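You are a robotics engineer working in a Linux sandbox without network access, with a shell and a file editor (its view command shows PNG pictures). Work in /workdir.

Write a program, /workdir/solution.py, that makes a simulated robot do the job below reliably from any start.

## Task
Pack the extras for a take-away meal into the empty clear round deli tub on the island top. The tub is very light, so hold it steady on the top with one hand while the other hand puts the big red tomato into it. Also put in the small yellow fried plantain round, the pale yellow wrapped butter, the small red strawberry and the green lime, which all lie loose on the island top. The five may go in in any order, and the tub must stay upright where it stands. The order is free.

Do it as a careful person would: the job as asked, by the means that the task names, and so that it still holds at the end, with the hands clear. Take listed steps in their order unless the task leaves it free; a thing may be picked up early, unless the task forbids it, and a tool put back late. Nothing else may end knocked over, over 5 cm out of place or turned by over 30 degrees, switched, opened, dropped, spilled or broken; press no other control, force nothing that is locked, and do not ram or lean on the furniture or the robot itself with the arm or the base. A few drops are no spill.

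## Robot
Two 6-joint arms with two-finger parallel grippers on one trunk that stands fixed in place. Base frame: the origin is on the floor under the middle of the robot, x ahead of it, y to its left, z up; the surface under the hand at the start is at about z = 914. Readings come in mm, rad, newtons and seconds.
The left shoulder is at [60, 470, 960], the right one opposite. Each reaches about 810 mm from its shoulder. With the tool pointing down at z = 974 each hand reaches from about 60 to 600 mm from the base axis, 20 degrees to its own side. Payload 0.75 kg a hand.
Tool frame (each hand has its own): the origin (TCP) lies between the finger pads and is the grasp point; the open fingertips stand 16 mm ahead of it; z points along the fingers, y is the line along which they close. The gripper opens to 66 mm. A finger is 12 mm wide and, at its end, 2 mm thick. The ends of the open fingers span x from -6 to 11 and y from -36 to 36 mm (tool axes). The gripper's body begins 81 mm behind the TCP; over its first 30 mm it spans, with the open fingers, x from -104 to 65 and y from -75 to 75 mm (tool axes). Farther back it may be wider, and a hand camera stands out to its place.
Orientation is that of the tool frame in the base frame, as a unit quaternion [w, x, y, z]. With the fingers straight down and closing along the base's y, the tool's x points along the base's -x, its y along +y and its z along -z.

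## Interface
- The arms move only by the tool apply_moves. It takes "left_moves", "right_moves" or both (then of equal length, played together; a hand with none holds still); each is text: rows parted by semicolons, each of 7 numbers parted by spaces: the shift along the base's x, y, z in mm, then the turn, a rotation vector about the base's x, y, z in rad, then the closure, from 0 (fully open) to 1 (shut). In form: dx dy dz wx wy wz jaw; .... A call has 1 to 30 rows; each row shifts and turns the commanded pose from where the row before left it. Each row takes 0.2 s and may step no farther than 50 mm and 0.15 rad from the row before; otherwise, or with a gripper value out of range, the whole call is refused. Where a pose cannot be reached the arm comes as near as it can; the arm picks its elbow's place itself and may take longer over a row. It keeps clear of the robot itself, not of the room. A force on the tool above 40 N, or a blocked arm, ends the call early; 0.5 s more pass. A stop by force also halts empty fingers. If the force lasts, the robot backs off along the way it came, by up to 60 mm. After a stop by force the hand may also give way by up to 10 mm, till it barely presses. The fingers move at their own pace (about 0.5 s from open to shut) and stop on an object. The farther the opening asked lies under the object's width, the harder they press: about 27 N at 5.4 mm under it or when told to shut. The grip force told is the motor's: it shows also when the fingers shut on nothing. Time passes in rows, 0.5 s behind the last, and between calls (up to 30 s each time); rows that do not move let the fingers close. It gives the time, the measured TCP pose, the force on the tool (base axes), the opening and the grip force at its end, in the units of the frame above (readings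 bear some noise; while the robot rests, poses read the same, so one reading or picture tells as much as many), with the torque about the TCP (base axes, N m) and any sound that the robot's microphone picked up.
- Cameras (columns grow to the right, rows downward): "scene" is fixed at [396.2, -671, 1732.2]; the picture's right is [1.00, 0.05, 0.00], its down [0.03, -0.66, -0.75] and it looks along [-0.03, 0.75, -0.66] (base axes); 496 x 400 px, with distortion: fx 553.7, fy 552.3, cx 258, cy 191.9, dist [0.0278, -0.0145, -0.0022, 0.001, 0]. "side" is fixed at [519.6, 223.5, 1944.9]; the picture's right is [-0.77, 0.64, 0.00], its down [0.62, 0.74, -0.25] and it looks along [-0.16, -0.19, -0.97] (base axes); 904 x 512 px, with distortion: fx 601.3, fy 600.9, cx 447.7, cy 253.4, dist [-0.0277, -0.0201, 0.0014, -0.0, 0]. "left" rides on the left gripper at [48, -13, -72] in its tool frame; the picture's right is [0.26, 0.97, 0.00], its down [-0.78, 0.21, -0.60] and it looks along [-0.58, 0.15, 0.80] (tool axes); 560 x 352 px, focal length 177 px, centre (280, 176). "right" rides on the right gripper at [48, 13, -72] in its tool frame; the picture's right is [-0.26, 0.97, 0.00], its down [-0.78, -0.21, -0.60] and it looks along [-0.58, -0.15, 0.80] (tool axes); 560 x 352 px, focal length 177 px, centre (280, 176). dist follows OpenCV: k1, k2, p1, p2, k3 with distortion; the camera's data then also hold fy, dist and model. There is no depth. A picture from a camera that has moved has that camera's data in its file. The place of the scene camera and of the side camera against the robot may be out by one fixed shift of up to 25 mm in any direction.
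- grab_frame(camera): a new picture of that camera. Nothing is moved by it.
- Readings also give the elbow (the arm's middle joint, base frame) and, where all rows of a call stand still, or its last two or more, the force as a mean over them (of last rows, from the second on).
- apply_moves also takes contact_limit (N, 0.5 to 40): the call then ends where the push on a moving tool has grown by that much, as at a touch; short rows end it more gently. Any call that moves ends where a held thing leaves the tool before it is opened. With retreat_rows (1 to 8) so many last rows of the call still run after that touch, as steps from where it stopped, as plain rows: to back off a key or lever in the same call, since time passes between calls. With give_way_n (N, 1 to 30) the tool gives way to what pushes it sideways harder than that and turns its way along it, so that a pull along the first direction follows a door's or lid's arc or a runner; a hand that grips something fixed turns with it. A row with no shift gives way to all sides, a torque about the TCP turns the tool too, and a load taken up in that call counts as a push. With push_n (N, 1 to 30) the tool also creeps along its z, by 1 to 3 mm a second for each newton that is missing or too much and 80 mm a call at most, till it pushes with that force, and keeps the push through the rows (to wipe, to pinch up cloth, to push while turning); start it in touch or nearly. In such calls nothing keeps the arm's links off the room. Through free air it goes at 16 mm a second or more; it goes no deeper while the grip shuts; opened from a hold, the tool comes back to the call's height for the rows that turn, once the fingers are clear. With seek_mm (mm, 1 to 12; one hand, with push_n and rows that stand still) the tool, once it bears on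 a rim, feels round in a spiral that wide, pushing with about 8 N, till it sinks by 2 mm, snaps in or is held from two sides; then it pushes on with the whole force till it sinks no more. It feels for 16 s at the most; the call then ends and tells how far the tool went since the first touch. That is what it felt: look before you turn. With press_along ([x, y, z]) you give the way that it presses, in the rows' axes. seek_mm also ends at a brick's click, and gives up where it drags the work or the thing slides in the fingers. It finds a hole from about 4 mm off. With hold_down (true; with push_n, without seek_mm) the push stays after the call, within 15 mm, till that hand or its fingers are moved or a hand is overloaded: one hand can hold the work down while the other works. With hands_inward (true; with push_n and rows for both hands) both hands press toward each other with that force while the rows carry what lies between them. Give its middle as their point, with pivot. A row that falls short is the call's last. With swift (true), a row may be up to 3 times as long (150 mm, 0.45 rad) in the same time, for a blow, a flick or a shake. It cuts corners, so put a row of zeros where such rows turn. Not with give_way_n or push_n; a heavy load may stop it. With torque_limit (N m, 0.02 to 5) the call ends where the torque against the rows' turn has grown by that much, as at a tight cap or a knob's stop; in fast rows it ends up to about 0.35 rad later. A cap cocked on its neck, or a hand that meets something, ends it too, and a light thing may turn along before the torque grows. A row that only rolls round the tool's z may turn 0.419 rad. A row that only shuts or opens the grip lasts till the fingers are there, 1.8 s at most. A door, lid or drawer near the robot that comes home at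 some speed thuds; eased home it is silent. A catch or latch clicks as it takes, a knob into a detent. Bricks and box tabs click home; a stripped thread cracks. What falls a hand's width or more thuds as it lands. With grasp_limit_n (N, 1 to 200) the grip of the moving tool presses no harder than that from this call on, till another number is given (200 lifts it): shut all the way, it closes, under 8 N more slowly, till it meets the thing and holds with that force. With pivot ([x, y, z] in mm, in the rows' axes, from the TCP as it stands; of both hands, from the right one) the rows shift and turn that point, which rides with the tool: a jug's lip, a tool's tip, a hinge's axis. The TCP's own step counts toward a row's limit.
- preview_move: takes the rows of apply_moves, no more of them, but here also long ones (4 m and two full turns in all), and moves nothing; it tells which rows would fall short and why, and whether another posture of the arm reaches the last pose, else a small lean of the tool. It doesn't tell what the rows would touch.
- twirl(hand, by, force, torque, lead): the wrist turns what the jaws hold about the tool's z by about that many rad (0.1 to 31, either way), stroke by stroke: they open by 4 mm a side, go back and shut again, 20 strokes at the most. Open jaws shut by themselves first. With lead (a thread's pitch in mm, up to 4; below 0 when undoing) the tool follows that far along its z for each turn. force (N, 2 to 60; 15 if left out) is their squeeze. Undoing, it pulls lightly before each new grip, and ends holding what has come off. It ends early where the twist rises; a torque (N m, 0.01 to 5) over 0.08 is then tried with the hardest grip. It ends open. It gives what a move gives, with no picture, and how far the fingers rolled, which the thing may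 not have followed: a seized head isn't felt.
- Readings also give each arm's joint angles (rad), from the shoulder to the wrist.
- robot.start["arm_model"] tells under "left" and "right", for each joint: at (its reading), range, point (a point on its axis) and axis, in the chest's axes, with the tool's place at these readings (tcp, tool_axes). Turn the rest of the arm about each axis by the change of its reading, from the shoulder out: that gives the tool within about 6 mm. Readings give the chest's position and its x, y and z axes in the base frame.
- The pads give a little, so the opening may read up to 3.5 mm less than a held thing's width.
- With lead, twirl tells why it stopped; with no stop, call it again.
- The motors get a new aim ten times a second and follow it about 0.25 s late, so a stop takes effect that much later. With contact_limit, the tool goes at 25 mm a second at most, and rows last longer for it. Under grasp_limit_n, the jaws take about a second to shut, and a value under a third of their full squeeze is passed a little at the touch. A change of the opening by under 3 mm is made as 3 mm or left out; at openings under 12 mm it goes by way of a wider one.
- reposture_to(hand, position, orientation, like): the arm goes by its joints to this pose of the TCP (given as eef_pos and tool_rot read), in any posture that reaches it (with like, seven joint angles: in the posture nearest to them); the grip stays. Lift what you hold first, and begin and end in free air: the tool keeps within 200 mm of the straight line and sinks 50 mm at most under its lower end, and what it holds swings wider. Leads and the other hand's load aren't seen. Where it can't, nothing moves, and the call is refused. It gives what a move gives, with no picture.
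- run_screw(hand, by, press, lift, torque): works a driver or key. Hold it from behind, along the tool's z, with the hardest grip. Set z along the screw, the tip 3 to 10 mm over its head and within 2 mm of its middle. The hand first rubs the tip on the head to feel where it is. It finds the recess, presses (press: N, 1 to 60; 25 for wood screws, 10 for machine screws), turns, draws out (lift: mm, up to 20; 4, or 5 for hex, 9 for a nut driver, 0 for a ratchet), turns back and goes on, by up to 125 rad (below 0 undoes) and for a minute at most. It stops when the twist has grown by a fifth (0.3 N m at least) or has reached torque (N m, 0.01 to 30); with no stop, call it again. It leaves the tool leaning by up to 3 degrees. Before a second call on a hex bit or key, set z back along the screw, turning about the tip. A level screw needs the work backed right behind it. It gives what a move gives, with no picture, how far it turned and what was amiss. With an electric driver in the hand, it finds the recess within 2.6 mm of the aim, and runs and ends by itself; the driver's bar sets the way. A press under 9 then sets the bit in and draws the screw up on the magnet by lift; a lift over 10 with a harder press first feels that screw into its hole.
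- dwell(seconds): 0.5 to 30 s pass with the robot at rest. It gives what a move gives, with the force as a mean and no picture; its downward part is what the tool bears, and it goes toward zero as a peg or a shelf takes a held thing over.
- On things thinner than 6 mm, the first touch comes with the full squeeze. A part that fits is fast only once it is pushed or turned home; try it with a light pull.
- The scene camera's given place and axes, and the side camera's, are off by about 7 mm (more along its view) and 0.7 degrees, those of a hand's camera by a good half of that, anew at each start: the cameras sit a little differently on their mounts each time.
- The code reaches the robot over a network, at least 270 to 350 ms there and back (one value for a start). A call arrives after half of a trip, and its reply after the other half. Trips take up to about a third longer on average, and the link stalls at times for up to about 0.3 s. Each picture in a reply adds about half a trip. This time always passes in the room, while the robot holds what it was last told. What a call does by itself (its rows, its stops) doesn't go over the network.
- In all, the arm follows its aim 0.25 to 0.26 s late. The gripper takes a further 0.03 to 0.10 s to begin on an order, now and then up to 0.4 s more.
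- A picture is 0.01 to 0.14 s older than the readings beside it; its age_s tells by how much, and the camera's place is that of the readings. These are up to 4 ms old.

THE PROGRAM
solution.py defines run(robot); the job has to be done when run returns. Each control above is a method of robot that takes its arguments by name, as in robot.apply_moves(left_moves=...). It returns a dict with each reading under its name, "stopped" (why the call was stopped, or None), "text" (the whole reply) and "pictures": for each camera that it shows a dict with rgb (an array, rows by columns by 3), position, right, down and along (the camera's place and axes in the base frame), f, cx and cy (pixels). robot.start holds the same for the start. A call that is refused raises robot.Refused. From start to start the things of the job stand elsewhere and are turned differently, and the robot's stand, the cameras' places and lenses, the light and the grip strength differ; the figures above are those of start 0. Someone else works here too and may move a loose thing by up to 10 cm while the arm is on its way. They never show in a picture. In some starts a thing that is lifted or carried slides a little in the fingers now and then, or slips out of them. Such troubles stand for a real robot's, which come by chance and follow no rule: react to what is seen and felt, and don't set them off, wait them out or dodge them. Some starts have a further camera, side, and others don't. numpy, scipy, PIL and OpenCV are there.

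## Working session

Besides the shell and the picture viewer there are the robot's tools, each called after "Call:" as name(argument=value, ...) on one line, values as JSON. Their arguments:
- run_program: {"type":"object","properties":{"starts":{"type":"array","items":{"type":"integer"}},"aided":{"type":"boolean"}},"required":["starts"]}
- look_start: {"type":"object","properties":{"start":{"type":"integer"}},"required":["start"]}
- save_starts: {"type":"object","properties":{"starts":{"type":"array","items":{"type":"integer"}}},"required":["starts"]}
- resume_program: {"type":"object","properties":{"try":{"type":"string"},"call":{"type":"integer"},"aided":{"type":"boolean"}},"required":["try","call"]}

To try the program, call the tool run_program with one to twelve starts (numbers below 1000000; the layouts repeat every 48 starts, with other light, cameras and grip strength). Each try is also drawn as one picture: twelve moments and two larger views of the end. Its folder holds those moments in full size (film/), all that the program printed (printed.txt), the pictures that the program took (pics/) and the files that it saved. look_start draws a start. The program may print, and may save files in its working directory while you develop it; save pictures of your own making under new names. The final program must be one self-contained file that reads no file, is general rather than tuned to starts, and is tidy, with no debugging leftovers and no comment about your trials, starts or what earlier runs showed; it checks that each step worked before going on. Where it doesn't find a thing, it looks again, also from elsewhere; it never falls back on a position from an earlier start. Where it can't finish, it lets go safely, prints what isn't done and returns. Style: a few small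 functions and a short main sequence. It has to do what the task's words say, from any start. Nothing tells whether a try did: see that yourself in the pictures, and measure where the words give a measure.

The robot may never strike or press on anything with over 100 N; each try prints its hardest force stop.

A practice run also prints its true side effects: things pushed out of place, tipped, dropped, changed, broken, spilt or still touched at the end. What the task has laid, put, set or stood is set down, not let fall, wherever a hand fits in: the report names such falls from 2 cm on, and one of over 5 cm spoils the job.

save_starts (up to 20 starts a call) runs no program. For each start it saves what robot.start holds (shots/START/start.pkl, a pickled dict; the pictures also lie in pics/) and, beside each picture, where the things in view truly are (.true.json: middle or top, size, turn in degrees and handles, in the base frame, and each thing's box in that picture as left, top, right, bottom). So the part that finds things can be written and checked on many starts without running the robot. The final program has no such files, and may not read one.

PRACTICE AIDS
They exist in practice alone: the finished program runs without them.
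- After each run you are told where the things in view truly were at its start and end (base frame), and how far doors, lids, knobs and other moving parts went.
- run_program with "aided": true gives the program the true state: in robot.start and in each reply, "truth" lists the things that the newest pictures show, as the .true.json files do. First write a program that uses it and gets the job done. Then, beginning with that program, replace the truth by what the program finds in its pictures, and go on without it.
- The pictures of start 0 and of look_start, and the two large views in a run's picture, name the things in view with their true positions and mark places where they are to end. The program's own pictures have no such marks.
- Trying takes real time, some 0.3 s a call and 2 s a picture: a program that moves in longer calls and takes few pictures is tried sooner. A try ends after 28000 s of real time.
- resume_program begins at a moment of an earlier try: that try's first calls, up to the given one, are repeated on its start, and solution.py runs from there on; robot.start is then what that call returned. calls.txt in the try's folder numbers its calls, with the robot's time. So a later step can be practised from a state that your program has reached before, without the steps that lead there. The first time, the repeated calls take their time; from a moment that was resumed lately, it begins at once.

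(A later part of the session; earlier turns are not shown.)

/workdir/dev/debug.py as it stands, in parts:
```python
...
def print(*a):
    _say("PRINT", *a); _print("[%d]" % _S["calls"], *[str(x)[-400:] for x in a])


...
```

View /workdir/dev/end1.png

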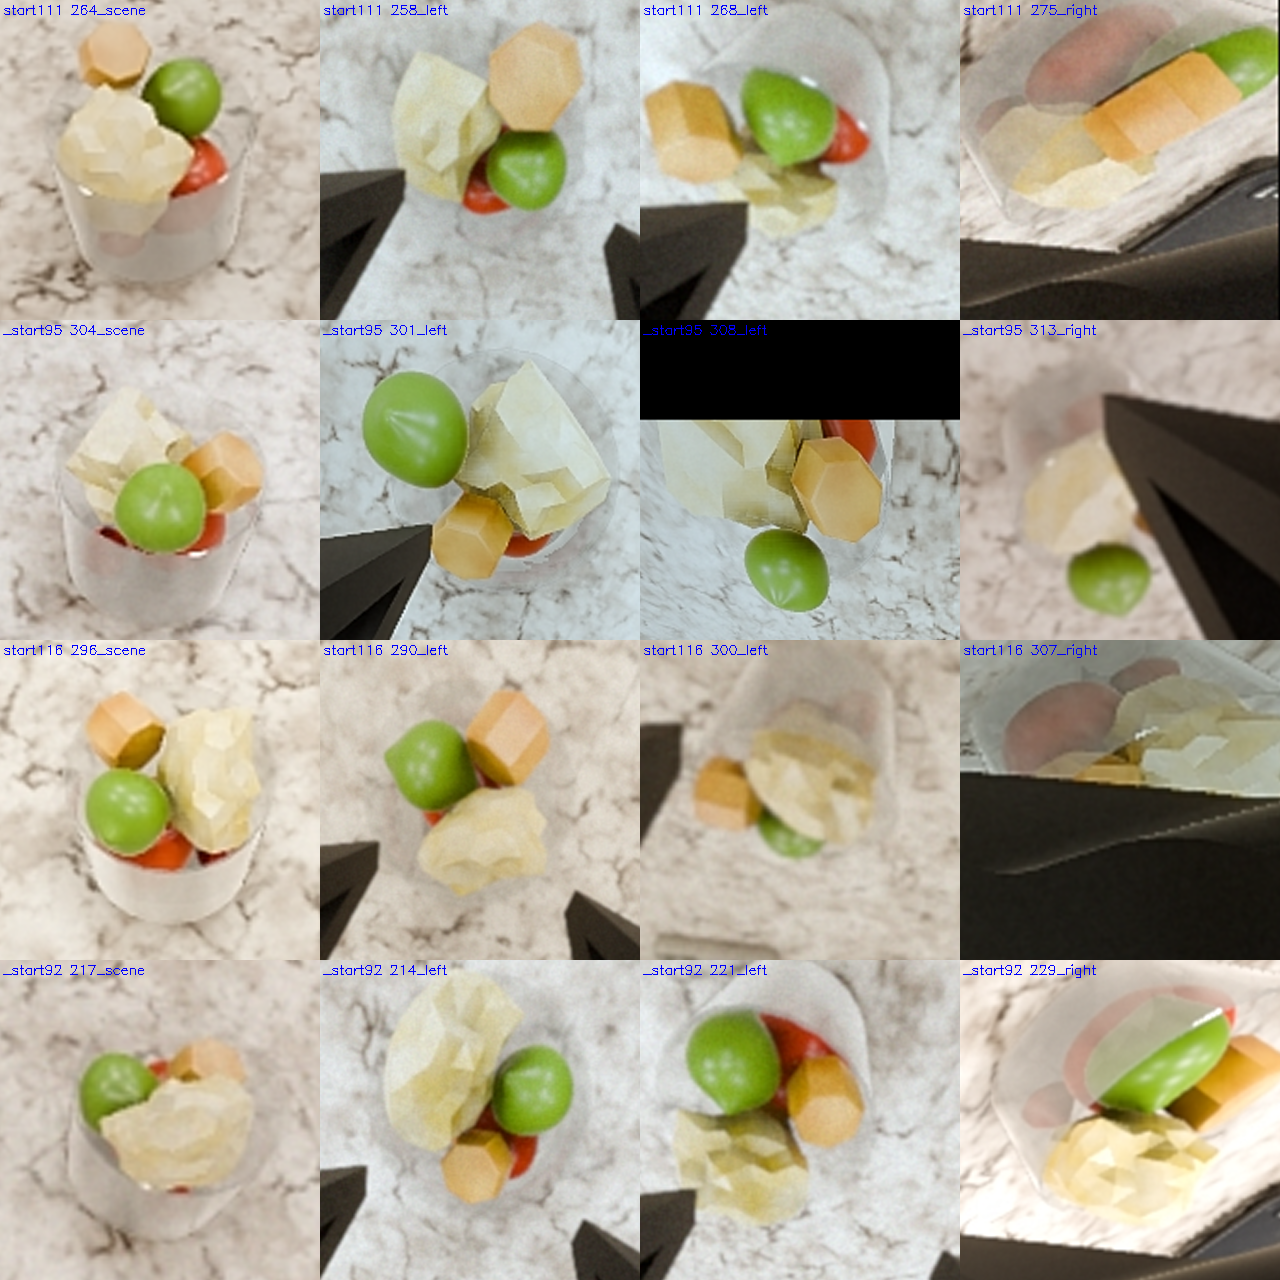

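View /workdir/dev/s116.png

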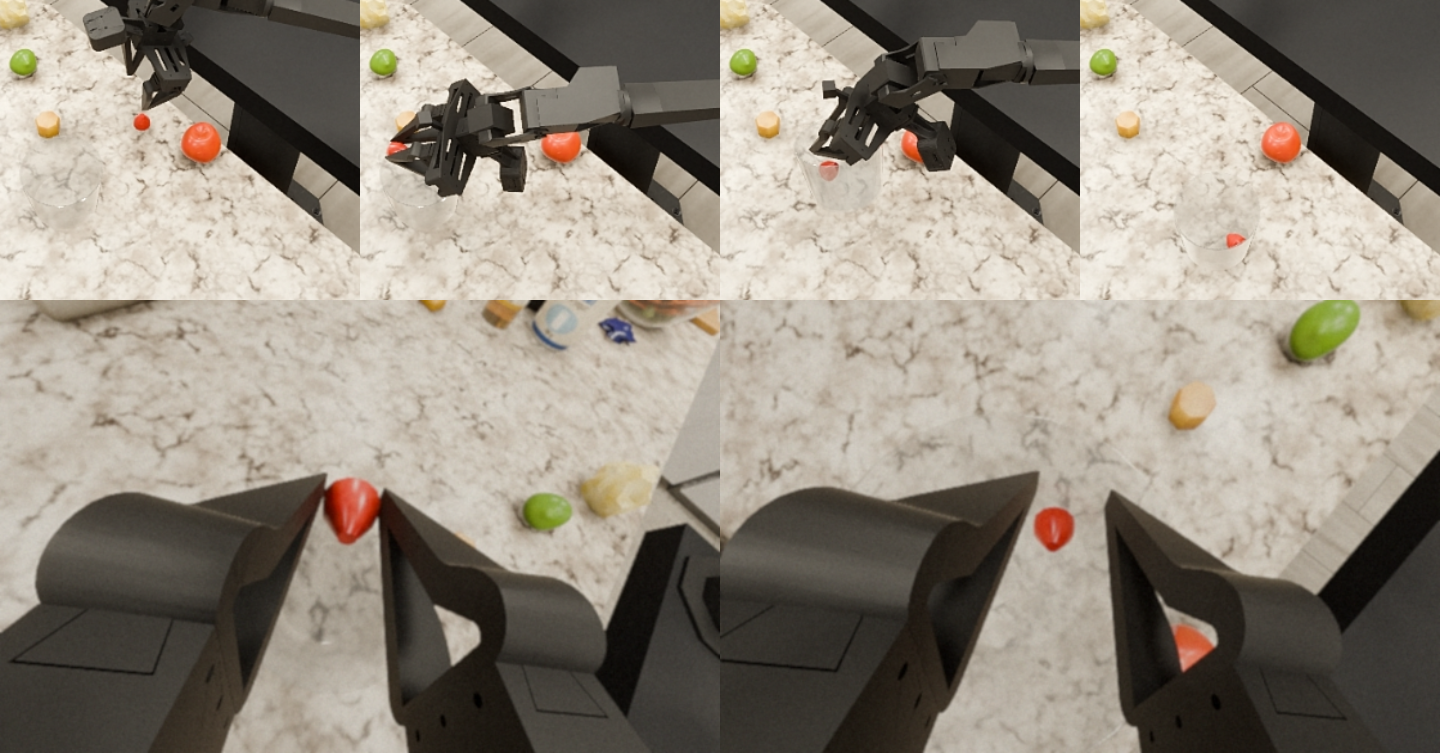

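```bash
cd /workdir; python3 - <<'EOF'
import cv2,numpy as np
r='/workdir/runs/023_start116/'
ims=[cv2.imread(r+'pics/'+n+'.png') for n in ['052_scene','065_scene','078_scene','088_scene']]
a=np.hstack([cv2.resize(i[230:380,155:305],None,fx=2.4,fy=2.4,interpolation=cv2.INTER_CUBIC) for i in ims])
import glob
f=cv2.imread(glob.glob(r+'film/04_*')[0]); print(f.shape)
b=cv2.resize(f[200:380,155:365],(720,617),interpolation=cv2.INTER_CUBIC)
c=cv2.resize(cv2.imread(r+'pics/077_left.png')[20:300,130:456],(720,617),interpolation=cv2.INTER_CUBIC)
cv2.imwrite('/workdir/dev/s116.png',np.vstack([a,np.hstack([b,c])]))
EOF
sed -n 48,72p runs/023_start116/calls.txt | cut -c1-200; cd dev; cp ../solution.py final_023.py; mkdir -p old5; cp core.py find.py plan.py job.py old5/; cat build.sh; cat w.sh; wc -l *.py
```

```text
(400, 640, 3)
48 88.1 s apply_moves
49 94.1 s apply_moves
50 94.5 s grab_frame
51 95.7 s grab_frame
52 98.0 s apply_moves
53 99.3 s apply_moves
54 100.5 s apply_moves
55 101.7 s apply_moves
56 103.2 s apply_moves
57 104.7 s apply_moves
58 105.8 s apply_moves
59 111.6 s apply_moves
60 113.5 s apply_moves
61 113.9 s grab_frame
62 114.9 s grab_frame
63 122.0 s apply_moves
64 124.7 s apply_moves
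65 126.2 s apply_moves
66 127.5 s apply_moves
67 129.0 s apply_moves
68 130.3 s apply_moves
69 135.4 s apply_moves
70 135.7 s grab_frame
71 139.2 s apply_moves
72 139.6 s grab_frame
#!/bin/sh
cd /workdir/dev
cat core.py find.py plan.py job.py > final.py
if [ "$1" = final ]; then cp final.py ../solution.py; else cat final.py debug.py $1 > ../solution.py; fi
python3 -m py_compile ../solution.py && wc -l final.py; rm -rf ../__pycache__
#!/bin/sh
# w.sh RUN from to
awk -v a=$2 -v b=$3 '{split($0,x,/[][ ]+/); if (x[2]>=a && x[2]<=b) print}' /workdir/runs/$1/log.txt | cut -c1-${4:-230}
     6 a.py
    22 b.py
     7 c.py
     7 common.py
   455 core.py
    28 d1.py
    12 d2.py
    39 d3.py
     8 d4.py
    13 d5.py
    10 d6.py
     8 d7.py
    19 d8.py
    24 d9.py
   129 debug.py
    12 e.py
    18 e2.py
    19 e3.py
    17 e4.py
    16 e5.py
    20 e6.py
    26 endview.py
  1103 final.py
  1103 final_023.py
   150 find.py
    17 h1.py
    32 h2.py
    20 h3.py
   298 job.py
    30 kin.py
    19 lg.py
    11 m.py
    27 p1.py
    12 p2.py
    60 pk.py
    76 pk2.py
    39 pk3.py
   200 plan.py
    12 q1.py
    11 q2.py
    28 q3.py
    12 q4.py
     8 q5.py
    23 q6.py
    10 q7.py
    10 q7b.py
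    15 q8.py
    22 q9.py
    19 s1.py
    84 sim.py
    21 t1.py
    20 t10.py
    20 t11.py
    13 t12.py
    10 t13.py
    12 t2.py
    20 t3.py
    14 t4.py
    21 t5.py
    20 t6.py
    22 t7.py
    24 t8.py
    15 t9.py
     8 v.py
    15 v2.py
     6 va.py
    26 vb.py
    80 vis.py
    28 x1.py
  4761 total
```

View /workdir/dev/s116.png

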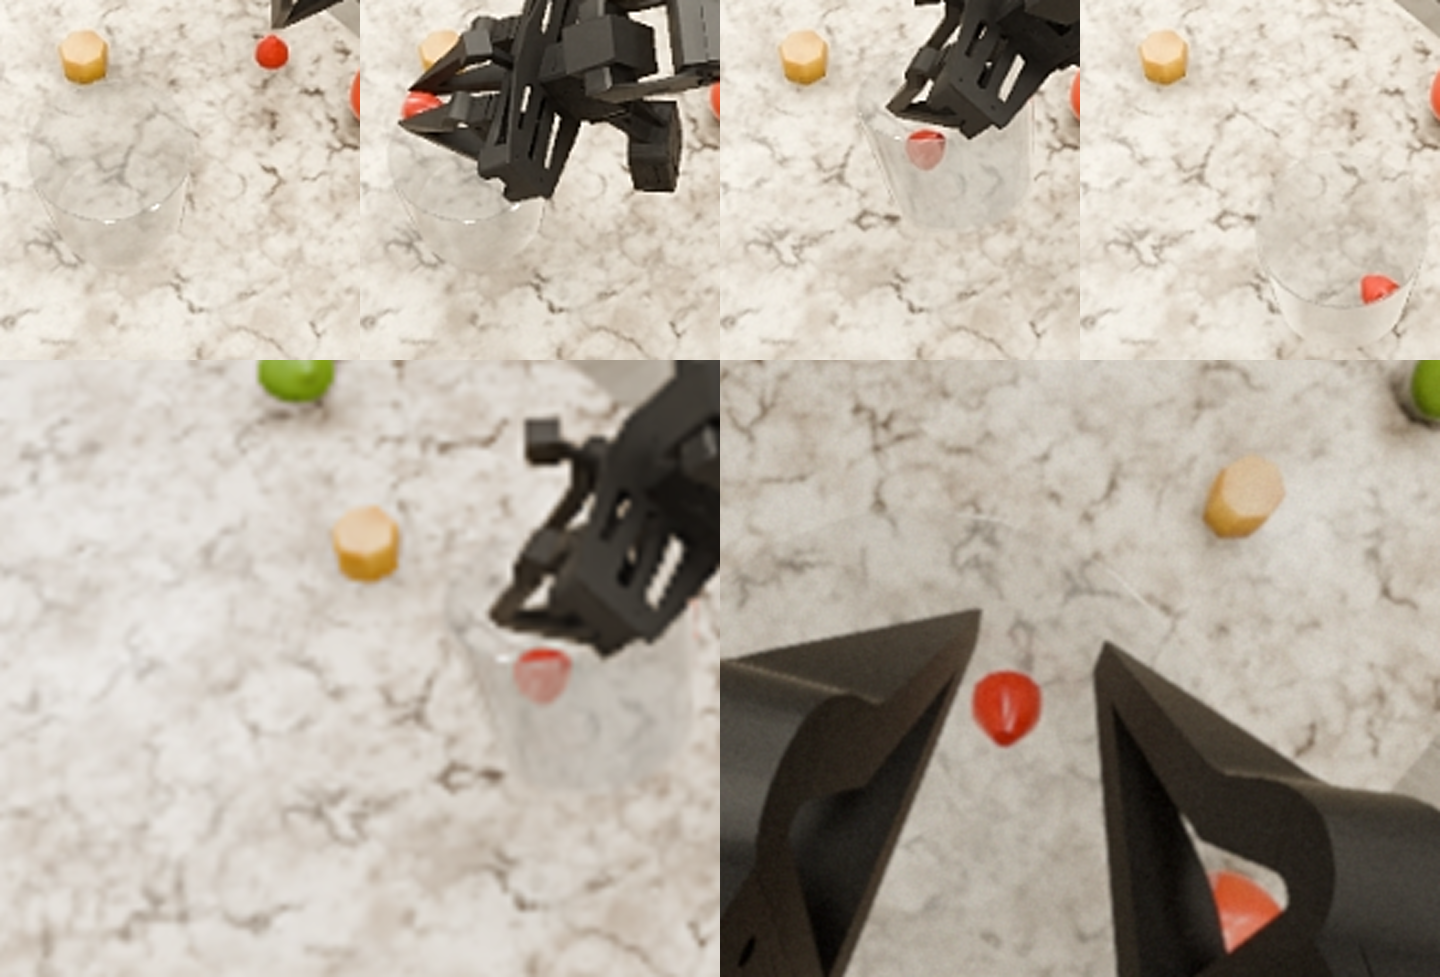

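```bash
cd /workdir/dev; ./build.sh; cat debug.py; cat e4.py; cat e6.py
```

```text
1103 final.py


# ================================================================ development only
import pickle as _pickle, time as _time, traceback as _tb, functools as _ft
np.set_printoptions(precision=1, suppress=True, linewidth=220)
_CALLS = []
_T, _LOG, _S = {}, [], dict(calls=0, t=0, job=None)


class _Robot:
    def __init__(s, robot):
        s._r = robot; s.start = robot.start; s.Refused = robot.Refused; s._note(robot.start)

    def _note(s, reply):
        for t in reply.get("truth") or []:
            for key in ("deli tub", "tomato", "strawberry", "butter", "lime", "plantain"):
                if key in t["name"]: _T[key] = t
        _S["t"] = reply.get("time_s", _S["t"])

    def __getattr__(s, name):
        def call(**k):
            _S["calls"] += 1
            reply = getattr(s._r, name)(**k); s._note(reply)
            _CALLS.append((name, k, {a: b for a, b in reply.items() if a not in ("pictures", "truth")}, dict(_T)))
            if name == "grab_frame" and k["camera"] != "scene" and _S["job"]:
                arm = [a for a in _S["job"].arms if a.side == k["camera"]][0]
                _S["creep"] = np.array(reply["pictures"][arm.side]["position"]) - (arm.read @ _S.setdefault("m" + arm.side, _S["m0"][arm.side]))[:3, 3]
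            if reply.get("stopped"): _say("STOPPED", reply["stopped"][:150], *[(reply[s + "_eef_pos"], reply[s + "_contact_force"]) for s in ("left", "right") if s + "_moves" in k])
            for line in reply.get("text", "").split("\n"):
                if any(w in line.lower() for w in ("short", "sound", "thud", "heard", "itself")): _say("TEXT", line[:200])
            return reply
        return call


_OUT = open("log.txt", "w")
_print = print


def _say(*a): _print("[%3d %3.0fs]" % (_S["calls"], _S["t"]), *a, flush=True, file=_OUT)


def print(*a):
    _say("PRINT", *a); _print("[%d]" % _S["calls"], *[str(x)[-400:] for x in a])


def _state(job):
    tub = np.array(_T["deli tub"]["centre"][:2]) if _T else None
    if job.tub is None: return
    out = "tub %s" % job.tub + ("" if tub is None else " err %s tilt %s" % (job.tub - tub, _T["deli tub"]["tilt"]))
    for f in job.foods:
        if f.frame is None: out += " | %s None" % f.name[:4]; continue
        out += " | %s " % f.name[:4]
        if f.packed: out += "IN%s" % np.round(f.frame[:3, 3] - [*job.tub, TOP])
        if f.name in _T:
            c = np.array(_T[f.name]["centre"])
            out += ("true%s" % (c - [*tub, TOP])) if f.packed else "e%s" % np.round(f.frame[:3, 3] - c)
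        elif not f.packed: out += "%s" % np.round(f.frame[:3, 3])
    _say(out)


def _wrap(cls, name, before=None, after=None):
    plain = getattr(cls, name)

    @_ft.wraps(plain)
    def call(*a, **k):
        if before: before(*a, **k)
        result = plain(*a, **k)
        if after: after(result, *a, **k)
        return result
    setattr(cls, name, call)


def _names(a): return [getattr(x, "side", None) or getattr(x, "name", "") for x in a]


def _keep(view, tag):
    job = _S["job"]
    _LOG.append(dict(tag=tag, call=_S["calls"], rgb=cv2.imencode(".png", view.rgb)[1], lens=view.lens, view=view, truth=dict(_T),
                     hands=[(a.pose, a.width, a.load and a.load.name, a.grip, a.mount) for a in job.arms] if job else None,
                     foods={f.name: (None if f.frame is None else f.frame.copy(), f.packed) for f in job.foods} if job else None,
                     tub=job and job.tub))


def _settle():
    for entry in _LOG:
        if "view" in entry: entry["pose"] = entry.pop("view").pose


_wrap(Job, "__init__", after=lambda r, job, robot: _S.update(job=job, m0={a.side: np.linalg.inv(a.read) @ View(robot.start["pictures"][a.side]).pose for a in job.arms}))
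for _n in ("pack", "pick", "set_down", "hold_tub", "put_in", "check_packed", "free_hands", "look_again"):
    if hasattr(Job, _n): _wrap(Job, _n, before=lambda job, *a, n=_n, **k: (_settle(), _say("==" if n in ("pack", "free_hands") else "--", n, *_names(a))))
for _n in ("survey", "check_packed"):
    _wrap(Job, _n, after=lambda r, job, *a: _state(job))
_wrap(Job, "scene", after=lambda v, job: _keep(v, "scene"))
_wrap(Arm, "snap", after=lambda v, arm: _keep(v, arm.side))
_wrap(Job, "survey", before=lambda job, s: _say("== survey"),
      after=lambda r, job, s: _S.setdefault("top", (np.float16(job.top.grey), np.float16(job.top.weight), job.top.bare, job.scene_pose)))
_wrap(TopMap, "place", after=lambda r, top, view, *a: None if r else _say("NOT PLACED"))
_wrap(Arm, "trust", before=lambda arm, view: _S.update(e=arm.error),
      after=lambda r, arm, view: _say("   look", arm.side, "jump", arm.error[:3, 3] - _S["e"][:3, 3], np.degrees(turn_of(_S["e"][:3, :3].T @ arm.error[:3, :3]))))
_wrap(Arm, "lower", after=lambda r, arm, target, *a: _say("   lowered", arm.side, target[:3, 3] - [*_S["job"].tub, TOP], "ang", np.degrees(tool_angles(target[:3, :3])).round(), "err", arm.pose[:3, 3] - target[:3, 3], np.degrees(turn_of(arm.pose[:3, :3] @ target[:3, :3].T)), "F %.0f" % np.linalg.norm(_CALLS[-1][2][arm.side + "_contact_force"]),
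      *(["load", (arm.pose @ arm.grip)[:3, 3] - [*_S["job"].tub, TOP], "true", np.array(_T[arm.load.name]["centre"]) - [*_T["deli tub"]["centre"][:2], TOP] if _T else ""] if arm.load else [])))
_wrap(Arm, "open_to", after=lambda r, arm, w: w < 66 and _say("   jaw", arm.side, "%.1f" % w, "->", arm.width, _CALLS[-1][2][arm.side + "_grasp_force"]))
_wrap(Job, "follow", after=lambda r, job, f, views: _say("   follow", f.name, "moved %.1f agree %.2f" % (r, f.agreement(f.frame, views)), f.frame[:3, 3] - (_T[f.name]["centre"] if _T else 0)))
_wrap(Job, "find_tub", after=lambda r, job, views, *a: _say("   tub moved %.1f" % r, job.tub - (_T["deli tub"]["centre"][:2] if _T else 0), "tilt", _T and (_T["deli tub"]["tilt"], _T["deli tub"]["yaw"], _T["deli tub"]["centre"]),
      ["%.1f/%.1f" % (e[tuple(np.int32(job.tub - [MAP_X, MAP_Y]))], e.max()) for e in _S.pop("ev")]))
_plain_evidence = tub_evidence


def tub_evidence(*a):
    e = _plain_evidence(*a); _S.setdefault("ev", []).append(e); return e


_plain_run = run


def run(robot):
    t0 = _time.time()
    try:
        _plain_run(_Robot(robot))
    except Exception:
        print(_tb.format_exc())
    _settle()
    _say("end; cpu %.0f real %.0f" % (_time.process_time(), _time.time() - t0))
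    _pickle.dump((_LOG, _S.get("top")), open("log.pkl", "wb"))
    _pickle.dump((robot.start, _CALLS), open("calls.pkl", "wb"))

_wrap(Arm, "move", after=lambda r, arm, t, pace=30, fine=False: pace <= 20 and _say("     moved err", arm.pose[:3, 3] - t[:3, 3], "slack", arm.slack))
_wrap(Food, "agreement", after=lambda r, f, frame, views: len(views) == 1 and _say("   between %.2f" % r))
# tub during the hold
import pickle,sys,glob,re,numpy as np
for run in sorted(sum([glob.glob('/workdir/runs/'+a+'*') for a in sys.argv[1:]],[]),key=lambda r:(r.split('_')[0],int(r.split('start')[1]))):
    start,C=pickle.load(open(run+'/calls.pkl','rb'))
    L=open(run+'/log.txt').read().split('\n')
    num=lambda l:int(re.match(r'\[ *(\d+)',l).group(1))
    i=[k for k,l in enumerate(L) if '-- hold_tub' in l][-1]; holder=L[i].split()[-2]
    j=[k for k in range(i,len(L)) if '-- put_in' in L[k]][0]; e=[k for k in range(j,len(L)) if 'check_packed' in L[k]][0]
    r=[k for k in range(j,e) if 'lowered' in L[k]][-1]
    press=any('push_n' in c[1] for c in C)
    P=lambda n:np.array(C[n-1][3]['deli tub']['centre']); t=lambda n:C[n-1][3]['deli tub']['tilt']
    p0=P(num(L[i])); out='%-6s %s %s '%(run.split('/')[-1][1:].replace('start',''),holder[0],'press' if press else 'pinch')
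    for name,n in (('held',num(L[j])),('low',num(L[r])),('open',num(L[r])+1),('free',num(L[e]))):
        out+='| %s d%3.0f z%2.0f t%d '%(name,np.linalg.norm((P(n)-p0)[:2]),P(n)[2]-953,t(n))
    out+='| in hold moved %2.0f'%max(np.linalg.norm((P(n)-P(num(L[j])))[:2]) for n in range(num(L[j]),num(L[r])+3))
    c=C[num(L[r])][2]
    print(out,'w %.1f gf %.0f'%(c[holder+'_gripper_width'],c[holder+'_grasp_force']), 'fall %.0f'%(C[num(L[r])-1][3]['tomato']['centre'][2]-C[num(L[e])-1][3]['tomato']['centre'][2]))
exec(open('core.py').read())
import pickle,sys,glob,re
np.set_printoptions(precision=0,suppress=True,linewidth=220)
R=[]
for run in sorted(sum([glob.glob('/workdir/runs/'+a+'*') for a in sys.argv[1:]],[]),key=lambda r:(r.split('_')[0],int(r.split('start')[1]))):
    start,C=pickle.load(open(run+'/calls.pkl','rb'))
    L=open(run+'/log.txt').read().split('\n')
    num=lambda l:int(re.match(r'\[ *(\d+)',l).group(1))
    i=[k for k,l in enumerate(L) if '-- hold_tub' in l][-1]; holder=L[i].split()[-2]
    j=[k for k in range(i,len(L)) if '-- put_in' in L[k]][0]
    if not any('jaw' in l and '0.0 ->' in l for l in L[i:j]): continue
    n=num(L[j]); T=lambda n:C[n-1][3]['deli tub']
    lo=[l for l in L[i:j] if 'lowered' in l][-1]
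    p,a,e=(np.array(x.split(),float) for x in re.findall(r'\[([^\]]*)\]',lo)[1:4])
    A=tool_axes(np.radians(a)); out=np.r_[A[:2,1]*np.sign(A[:2,1]@p[:2]),0]; out/=np.linalg.norm(out); along=np.cross(UP,out); s=np.sign(A[:,2]@along); lean=np.degrees(np.arccos(-A[2,2]))
    d=np.array(T(n)['centre'])-T(n-1)['centre']; sw=((T(n)['yaw']-T(n-1)['yaw']+180)%360-180)*s
    te=np.array(re.findall(r'\[([^\]]*)\]',[l for l in L[i:j] if 'tub moved' in l][-1])[1].split(),float)
    R.append([lean,sw,d@out,s*d@along,T(n)['tilt'],s*e@along,e[2],C[n-1][2][holder+'_gripper_width']])
    print('%-6s %s s%+d flip%+d'%(run.split('/')[-1][1:].replace('start',''),holder[0],s,np.sign(A[2,0])),np.array(R[-1]),end=' | ' if len(R)%2 else '\n')
print('\nlean swing out along tilt err_along err_z width'); print(np.mean(R,0),np.std(R,0))
```

Call:
run_program(starts=[116,95,111,92], aided=true)

```text
start 116: the program ran to its end; ended at 339 s after 186 calls; force stops 0; side effects: none; picture: runs/024_start116/film.png
truly, at the start (base frame, mm): empty deli tub middle [584.0, 32.0, 953.0], turned -118.0 degrees; tomato middle [387.0, 107.0, 938.0], turned 15.0 degrees; fried plantain round middle [526.0, -81.0, 928.0], turned -164.0 degrees; wrapped butter middle [426.0, -318.0, 945.0], turned 128.0 degrees; hulled strawberry middle [701.0, -197.0, 927.0], turned -132.0 degrees; lime middle [479.0, -208.0, 933.0], turned -21.0 degrees
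truly, at the end (base frame, mm): empty deli tub middle [584.0, 29.0, 953.0], turned -118.0 degrees; tomato middle [601.0, 29.0, 942.0], turned -56.0 degrees; fried plantain round middle [615.0, 34.0, 981.0], turned -139.0 degrees; wrapped butter middle [561.0, 39.0, 989.0], turned -123.0 degrees; hulled strawberry middle [564.0, 7.0, 929.0], turned -150.0 degrees; lime middle [593.0, -1.0, 980.0], turned -16.0 degrees; lid middle [648.0, -575.0, 1032.0], turned 180.0 degrees; yogurt tub middle [648.0, -575.0, 974.0], turned 180.0 degrees
truly, parts that move: kitchen scale tare button slides from 0 (shut) to 2 (open) mm: -0 at the start, -0 to -0 on the way, -0 at the end; lunch box drawer slides from 0 (shut) to 298 (open) mm: 0 at the start, 0 to 0 on the way, 0 at the end; probe thermometer on button slides from 0 (shut) to 3 (open) mm: -0 at the start, -0 to -0 on the way, -0 at the end; linen top drawer slides from 0 (shut) to 298 (open) mm: -0 at the start, -0 to -0 on the way, -0 at the end

start 95: the program ran to its end; ended at 339 s after 203 calls; force stops 0; side effects: none; picture: runs/024_start95/film.png
truly, at the start (base frame, mm): empty deli tub middle [462.0, 39.0, 953.0], turned 79.0 degrees; tomato middle [404.0, 199.0, 938.0], turned -87.0 degrees; fried plantain round middle [278.0, 30.0, 928.0], turned 28.0 degrees; wrapped butter middle [426.0, -125.0, 945.0], turned 74.0 degrees; hulled strawberry middle [496.0, -87.0, 927.0], turned -168.0 degrees; lime middle [442.0, -291.0, 933.0], turned -127.0 degrees; lunch box drawer middle [423.0, 35.0, 768.0], slid to 0.0 (shut 0.0, open 298.0)
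truly, at the end (base frame, mm): empty deli tub middle [464.0, 42.0, 953.0], turned 81.0 degrees; tomato middle [453.0, 50.0, 942.0], turned -134.0 degrees; fried plantain round middle [435.0, 45.0, 989.0], turned 18.0 degrees; wrapped butter middle [475.0, 20.0, 984.0], turned 28.0 degrees; hulled strawberry middle [479.0, 18.0, 931.0], turned -77.0 degrees; lime middle [468.0, 71.0, 986.0], turned -179.0 degrees; lid middle [548.0, -475.0, 1032.0], turned 180.0 degrees; yogurt tub middle [548.0, -475.0, 974.0], turned 180.0 degrees; lid middle [633.0, -393.0, 1113.0], turned -170.0 degrees; empty blue sachet middle [460.0, -665.0, 925.0], turned -150.0 degrees; oil bottle middle [633.0, -393.0, 1016.0], turned -170.0 degrees; kitchen scale tare button middle [594.0, 455.0, 933.0], slid to -0.0 (shut 0.0, open 2.0); vacuum flask lid middle [634.0, -558.0, 1071.0], turned 155.0 degrees; vacuum flask middle [635.0, -555.0, 989.0], turned 155.0 degrees; cutlery top drawer middle [422.0, -545.0, 751.0], slid to 0.0 (shut 0.0, open 298.0); folded salmon slice middle [467.0, -771.0, 981.0], turned 85.0 degrees
truly, parts that move: lunch box drawer slides from 0 (shut) to 298 (open) mm: 0 at the start, 0 to 0 on the way, 0 at the end; kitchen scale tare button slides from 0 (shut) to 2 (open) mm: -0 at the start, -0 to -0 on the way, -0 at the end; probe thermometer on button slides from 0 (shut) to 3 (open) mm: -0 at the start, -0 to -0 on the way, -0 at the end; cutlery top drawer slides from 0 (shut) to 298 (open) mm: 0 at the start, 0 to 0 on the way, 0 at the end

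start 111: the program ran to its end; ended at 378 s after 207 calls; force stops 0; side effects: none; picture: runs/024_start111/film.png
truly, at the start (base frame, mm): empty deli tub middle [465.0, 122.0, 953.0], turned -33.0 degrees; tomato middle [316.0, 62.0, 938.0], turned 0.0 degrees; fried plantain round middle [342.0, -20.0, 928.0], turned -102.0 degrees; wrapped butter middle [353.0, -181.0, 945.0], turned -57.0 degrees; hulled strawberry middle [467.0, -252.0, 927.0], turned 166.0 degrees; lime middle [455.0, -181.0, 933.0], turned -174.0 degrees; kitchen scale tare button middle [594.0, 405.0, 933.0], slid to -0.0 (shut 0.0, open 2.0); lid middle [633.0, -443.0, 1113.0], turned -170.0 degrees; kitchen timer start button middle [566.0, 731.0, 948.0], slid to -0.0 (shut 0.0, open 3.0); lid middle [548.0, -525.0, 1032.0], turned 180.0 degrees
truly, at the end (base frame, mm): empty deli tub middle [467.0, 118.0, 953.0], turned -34.0 degrees; tomato middle [468.0, 136.0, 943.0], turned 65.0 degrees; fried plantain round middle [459.0, 145.0, 987.0], turned -31.0 degrees; wrapped butter middle [453.0, 97.0, 989.0], turned -42.0 degrees; hulled strawberry middle [491.0, 101.0, 931.0], turned -159.0 degrees; lime middle [493.0, 125.0, 980.0], turned -97.0 degrees; lid middle [548.0, -525.0, 1032.0], turned 180.0 degrees; yogurt tub middle [548.0, -525.0, 974.0], turned 180.0 degrees; lid middle [633.0, -443.0, 1113.0], turned -170.0 degrees; kitchen scale tare button middle [594.0, 405.0, 933.0], slid to -0.0 (shut 0.0, open 2.0); oil bottle middle [633.0, -443.0, 1016.0], turned -170.0 degrees; vacuum flask lid middle [634.0, -608.0, 1071.0], turned 155.0 degrees; empty blue sachet middle [460.0, -715.0, 925.0], turned -150.0 degrees; vacuum flask middle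 [635.0, -605.0, 989.0], turned 155.0 degrees; kitchen scale middle [680.0, 460.0, 923.0], turned -90.0 degrees; cutlery top drawer middle [422.0, -595.0, 751.0], slid to 0.0 (shut 0.0, open 298.0)
truly, parts that move: kitchen scale tare button slides from 0 (shut) to 2 (open) mm: -0 at the start, -0 to -0 on the way, -0 at the end; kitchen timer start button slides from 0 (shut) to 3 (open) mm: -0 at the start, -0 to -0 on the way, -0 at the end; lunch box drawer slides from 0 (shut) to 298 (open) mm: 0 at the start, 0 to 0 on the way, 0 at the end; cutlery top drawer slides from 0 (shut) to 298 (open) mm: 0 at the start, 0 to 0 on the way, 0 at the end; probe thermometer on button slides from 0 (shut) to 3 (open) mm: -0 at the start, -0 to -0 on the way, -0 at the end

start 92: the program ran to its end; ended at 400 s after 238 calls; force stops 0; side effects: none; picture: runs/024_start92/film.png
truly, at the start (base frame, mm): empty deli tub middle [487.0, 109.0, 953.0], turned 178.0 degrees; tomato middle [355.0, 314.0, 938.0], turned 109.0 degrees; fried plantain round middle [330.0, 86.0, 928.0], turned -39.0 degrees; wrapped butter middle [428.0, -54.0, 945.0], turned -142.0 degrees; hulled strawberry middle [544.0, -252.0, 927.0], turned 111.0 degrees; lime middle [489.0, -306.0, 933.0], turned -113.0 degrees
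truly, at the end (base frame, mm): empty deli tub middle [481.0, 105.0, 953.0], turned 170.0 degrees; tomato middle [472.0, 114.0, 942.0], turned 33.0 degrees; fried plantain round middle [502.0, 141.0, 1005.0], turned 2.0 degrees; wrapped butter middle [490.0, 86.0, 986.0], turned 139.0 degrees; hulled strawberry middle [508.0, 97.0, 931.0], turned 170.0 degrees; lime middle [454.0, 107.0, 987.0], turned -158.0 degrees; lid middle [598.0, -525.0, 1032.0], turned 180.0 degrees; yogurt tub middle [598.0, -525.0, 974.0], turned 180.0 degrees; lid middle [683.0, -443.0, 1113.0], turned -170.0 degrees; oil bottle middle [683.0, -443.0, 1016.0], turned -170.0 degrees; empty blue sachet middle [510.0, -715.0, 925.0], turned -150.0 degrees; vacuum flask lid middle [683.0, -608.0, 1071.0], turned 155.0 degrees
truly, parts that move: lunch box drawer slides from 0 (shut) to 298 (open) mm: 0 at the start, 0 to 0 on the way, 0 at the end; kitchen scale tare button slides from 0 (shut) to 2 (open) mm: -0 at the start, -0 to -0 on the way, -0 at the end; probe thermometer on button slides from 0 (shut) to 3 (open) mm: -0 at the start, -0 to -0 on the way, -0 at the end; cutlery top drawer slides from 0 (shut) to 298 (open) mm: 0 at the start, 0 to 0 on the way, 0 at the end
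```

```bash
cd /workdir; cat > solution.py <<'EOF'
def run(robot):
    s = robot.start
    print({k: s[k] for k in s if k.startswith("left") or k in ("time_s", "stopped")})
    r = robot.grab_frame(camera="scene")
    for t in r.get("truth", []):
        if "deli" in t["name"] or "straw" in t["name"]:
            print(t["name"], t["centre"], t["tilt"])
EOF
grep -n "jaw\|lowered" runs/024_start116/log.txt | head -12 | cut -c1-220
```

```text
18:[ 22  42s]    lowered right [ 114.6 -229.9   21.5] ang [40. 13. 18.] err [ 0.7 -1.3 -0.2] [-0.3  0.4 -0.4] F 12
19:[ 23  46s]    jaw right 0.0 -> 24.6 4.7
29:[ 33  64s]    lowered right [-26.5 -29.2  85.6] ang [  28.   41. -127.] err [ 0.   0.8 -2.3] [ 0.5 -0.3 -0.2] F 24 load [-22.3 -22.5  77.9] true [-25. -25.  77.]
30:[ 34  66s]    jaw right 30.6 -> 30.4 0.0
46:[ 51  93s]    lowered left [-199.    74.5   36.1] ang [-0. -0.  0.] err [-1.  -0.8 -0.5] [ 0.  -0.1  0. ] F 12
47:[ 52  96s]    jaw left 0.0 -> 53.0 7.3
50:[ 56 105s]    jaw right 30.0 -> 30.0 0.0
57:[ 63 118s]    lowered right [-53.7   1.1  80.8] ang [ 5. 63. 91.] err [ 0.2 -0.1  2.2] [ 0.4 -1.1 -1.5] F 18
58:[ 64 121s]    jaw right 0.0 -> 5.5 7.6
66:[ 72 134s]    lowered left [-3.7 24.6 88.8] ang [ 25. -36. -65.] err [-1.1 -1.9  1.1] [-0.5 -0.3  0.1] F 19 load [-1.1 17.5 82. ] true [11. 17. 73.]
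67:[ 73 135s]    jaw left 58.3 -> 57.7 0.0
69:[ 79 145s]    jaw right 23.5 -> 23.4 0.0
```

Call:
resume_program(try="023_start116", call=54, aided=true)

```text
start 116: the program ran to its end; ended at 101 s after 1 calls; force stops 0; side effects: berry is still touched; picture: runs/025_start116/film.png
truly, at the start (base frame, mm): empty deli tub middle [584.0, 32.0, 953.0], turned -118.0 degrees; tomato middle [387.0, 107.0, 938.0], turned 15.0 degrees; fried plantain round middle [526.0, -81.0, 928.0], turned -164.0 degrees; wrapped butter middle [426.0, -318.0, 945.0], turned 128.0 degrees; hulled strawberry middle [701.0, -197.0, 927.0], turned -132.0 degrees; lime middle [479.0, -208.0, 933.0], turned -21.0 degrees
truly, at the end (base frame, mm): empty deli tub middle [584.0, 32.0, 953.0], turned -118.0 degrees; tomato middle [387.0, 107.0, 938.0], turned 15.0 degrees; fried plantain round middle [526.0, -81.0, 928.0], turned -164.0 degrees; wrapped butter middle [426.0, -318.0, 945.0], turned 128.0 degrees; hulled strawberry middle [589.0, 7.0, 987.0], turned 17.0 degrees; lime middle [479.0, -208.0, 933.0], turned -21.0 degrees; lunch box drawer middle [523.0, -65.0, 768.0], slid to 0.0 (shut 0.0, open 298.0); kitchen scale tare button middle [694.0, 355.0, 933.0], slid to -0.0 (shut 0.0, open 2.0); lid middle [648.0, -575.0, 1032.0], turned 180.0 degrees; egg middle [992.0, 40.0, 946.0], turned -180.0 degrees; egg middle [1000.0, -14.0, 945.0], turned -174.0 degrees; yogurt tub middle [648.0, -575.0, 974.0], turned 180.0 degrees; egg tray middle [1020.0, -18.0, 931.0], turned -180.0 degrees; kitchen scale middle [780.0, 410.0, 923.0], turned -90.0 degrees
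truly, parts that move: kitchen scale tare button slides from 0 (shut) to 2 (open) mm: -0 at the start, -0 to -0 on the way, -0 at the end; lunch box drawer slides from 0 (shut) to 298 (open) mm: 0 at the start, 0 to 0 on the way, 0 at the end; probe thermometer on button slides from 0 (shut) to 3 (open) mm: -0 at the start, -0 to -0 on the way, -0 at the end
{'stopped': None, 'time_s': 100.5, 'left_eef_pos': [587.7, 8.0, 988.8], 'left_tool_rot': [0.208, 0.815, -0.393, 0.372], 'left_contact_force': [15.0, -12.0, 4.7], 'left_torque': [0.3, 0.33, -0.19], 'left_gripper_width': 25.0, 'left_grasp_force': 3.3, 'left_joint angles': [0.653, 0.78, 0.0, 0.841, 0.368, 0.696, 2.716], 'left_elbow': [261.2, 316.1, 1131.0], "left joints allow a turn about the tool's z of": [5.76, -0.349]}
empty deli tub [584.0, 32.0, 953.0] 0
hulled strawberry [589.0, 7.0, 987.0] 65
```

Call:
resume_program(try="023_start116", call=55, aided=true)

```text
start 116: the program ran to its end; ended at 102 s after 1 calls; force stops 0; side effects: berry is still touched; tub is still touched; picture: runs/026_start116/film.png
truly, at the start (base frame, mm): empty deli tub middle [584.0, 32.0, 953.0], turned -118.0 degrees; tomato middle [387.0, 107.0, 938.0], turned 15.0 degrees; fried plantain round middle [526.0, -81.0, 928.0], turned -164.0 degrees; wrapped butter middle [426.0, -318.0, 945.0], turned 128.0 degrees; hulled strawberry middle [701.0, -197.0, 927.0], turned -132.0 degrees; lime middle [479.0, -208.0, 933.0], turned -21.0 degrees
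truly, at the end (base frame, mm): empty deli tub middle [583.0, 32.0, 953.0], turned -118.0 degrees; tomato middle [387.0, 107.0, 938.0], turned 15.0 degrees; fried plantain round middle [526.0, -81.0, 928.0], turned -164.0 degrees; wrapped butter middle [426.0, -318.0, 945.0], turned 128.0 degrees; hulled strawberry middle [591.0, 8.0, 977.0], turned 18.0 degrees; lime middle [479.0, -208.0, 933.0], turned -21.0 degrees; lunch box drawer middle [523.0, -65.0, 768.0], slid to 0.0 (shut 0.0, open 298.0); kitchen scale tare button middle [694.0, 355.0, 933.0], slid to -0.0 (shut 0.0, open 2.0); lid middle [648.0, -575.0, 1032.0], turned 180.0 degrees; egg middle [992.0, 40.0, 946.0], turned -180.0 degrees; egg middle [1000.0, -14.0, 945.0], turned -174.0 degrees; yogurt tub middle [648.0, -575.0, 974.0], turned 180.0 degrees; egg tray middle [1020.0, -18.0, 931.0], turned -180.0 degrees; kitchen scale middle [780.0, 410.0, 923.0], turned -90.0 degrees
truly, parts that move: lunch box drawer slides from 0 (shut) to 298 (open) mm: 0 at the start, 0 to 0 on the way, 0 at the end; kitchen scale tare button slides from 0 (shut) to 2 (open) mm: -0 at the start, -0 to -0 on the way, -0 at the end
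{'stopped': None, 'time_s': 101.7, 'left_eef_pos': [589.0, 9.0, 978.0], 'left_tool_rot': [0.207, 0.816, -0.387, 0.376], 'left_contact_force': [21.7, -15.7, 5.4], 'left_torque': [0.26, 0.54, -0.21], 'left_gripper_width': 25.0, 'left_grasp_force': 3.4, 'left_joint angles': [0.653, 0.778, 0.0, 0.885, 0.379, 0.648, 2.705], 'left_elbow': [261.2, 316.1, 1132.0], "left joints allow a turn about the tool's z of": [5.76, -0.349]}
empty deli tub [583.0, 32.0, 953.0] 0
hulled strawberry [591.0, 8.0, 977.0] 65
```

Call:
resume_program(try="023_start116", call=56, aided=true)

```text
start 116: the program ran to its end; ended at 104 s after 1 calls; force stops 0; side effects: tub is still touched; picture: runs/027_start116/film.png
truly, at the start (base frame, mm): empty deli tub middle [584.0, 32.0, 953.0], turned -118.0 degrees; tomato middle [387.0, 107.0, 938.0], turned 15.0 degrees; fried plantain round middle [526.0, -81.0, 928.0], turned -164.0 degrees; wrapped butter middle [426.0, -318.0, 945.0], turned 128.0 degrees; hulled strawberry middle [701.0, -197.0, 927.0], turned -132.0 degrees; lime middle [479.0, -208.0, 933.0], turned -21.0 degrees
truly, at the end (base frame, mm): empty deli tub middle [582.0, 33.0, 954.0], turned -117.0 degrees; tomato middle [387.0, 107.0, 938.0], turned 15.0 degrees; fried plantain round middle [526.0, -81.0, 928.0], turned -164.0 degrees; wrapped butter middle [426.0, -318.0, 945.0], turned 128.0 degrees; hulled strawberry middle [591.0, 6.0, 934.0], turned 7.0 degrees; lime middle [479.0, -208.0, 933.0], turned -21.0 degrees; lunch box drawer middle [523.0, -65.0, 768.0], slid to 0.0 (shut 0.0, open 298.0); kitchen scale tare button middle [694.0, 355.0, 933.0], slid to -0.0 (shut 0.0, open 2.0); lid middle [648.0, -575.0, 1032.0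], turned 180.0 degrees; egg middle [992.0, 40.0, 946.0], turned -180.0 degrees; egg middle [1000.0, -14.0, 945.0], turned -174.0 degrees; yogurt tub middle [648.0, -575.0, 974.0], turned 180.0 degrees; egg tray middle [1020.0, -18.0, 931.0], turned -180.0 degrees; kitchen scale middle [780.0, 410.0, 923.0], turned -90.0 degrees
truly, parts that move: lunch box drawer slides from 0 (shut) to 298 (open) mm: 0 at the start, 0 to 0 on the way, 0 at the end; kitchen scale tare button slides from 0 (shut) to 2 (open) mm: -0 at the start, -0 to -0 on the way, -0 at the end
{'stopped': None, 'time_s': 103.2, 'left_eef_pos': [588.9, 8.9, 978.5], 'left_tool_rot': [0.206, 0.817, -0.385, 0.376], 'left_contact_force': [12.9, -9.1, 3.0], 'left_mean force': [15.66, -10.63, 3.51], 'left_torque': [0.12, 0.45, -0.08], 'left_gripper_width': 30.0, 'left_grasp_force': 0.0, 'left_joint angles': [0.654, 0.777, 0.0, 0.885, 0.374, 0.646, 2.714], 'left_elbow': [261.1, 316.0, 1132.0], "left joints allow a turn about the tool's z of": [5.76, -0.349]}
empty deli tub [582.0, 33.0, 954.0] 1
hulled strawberry [591.0, 6.0, 934.0] 52
```

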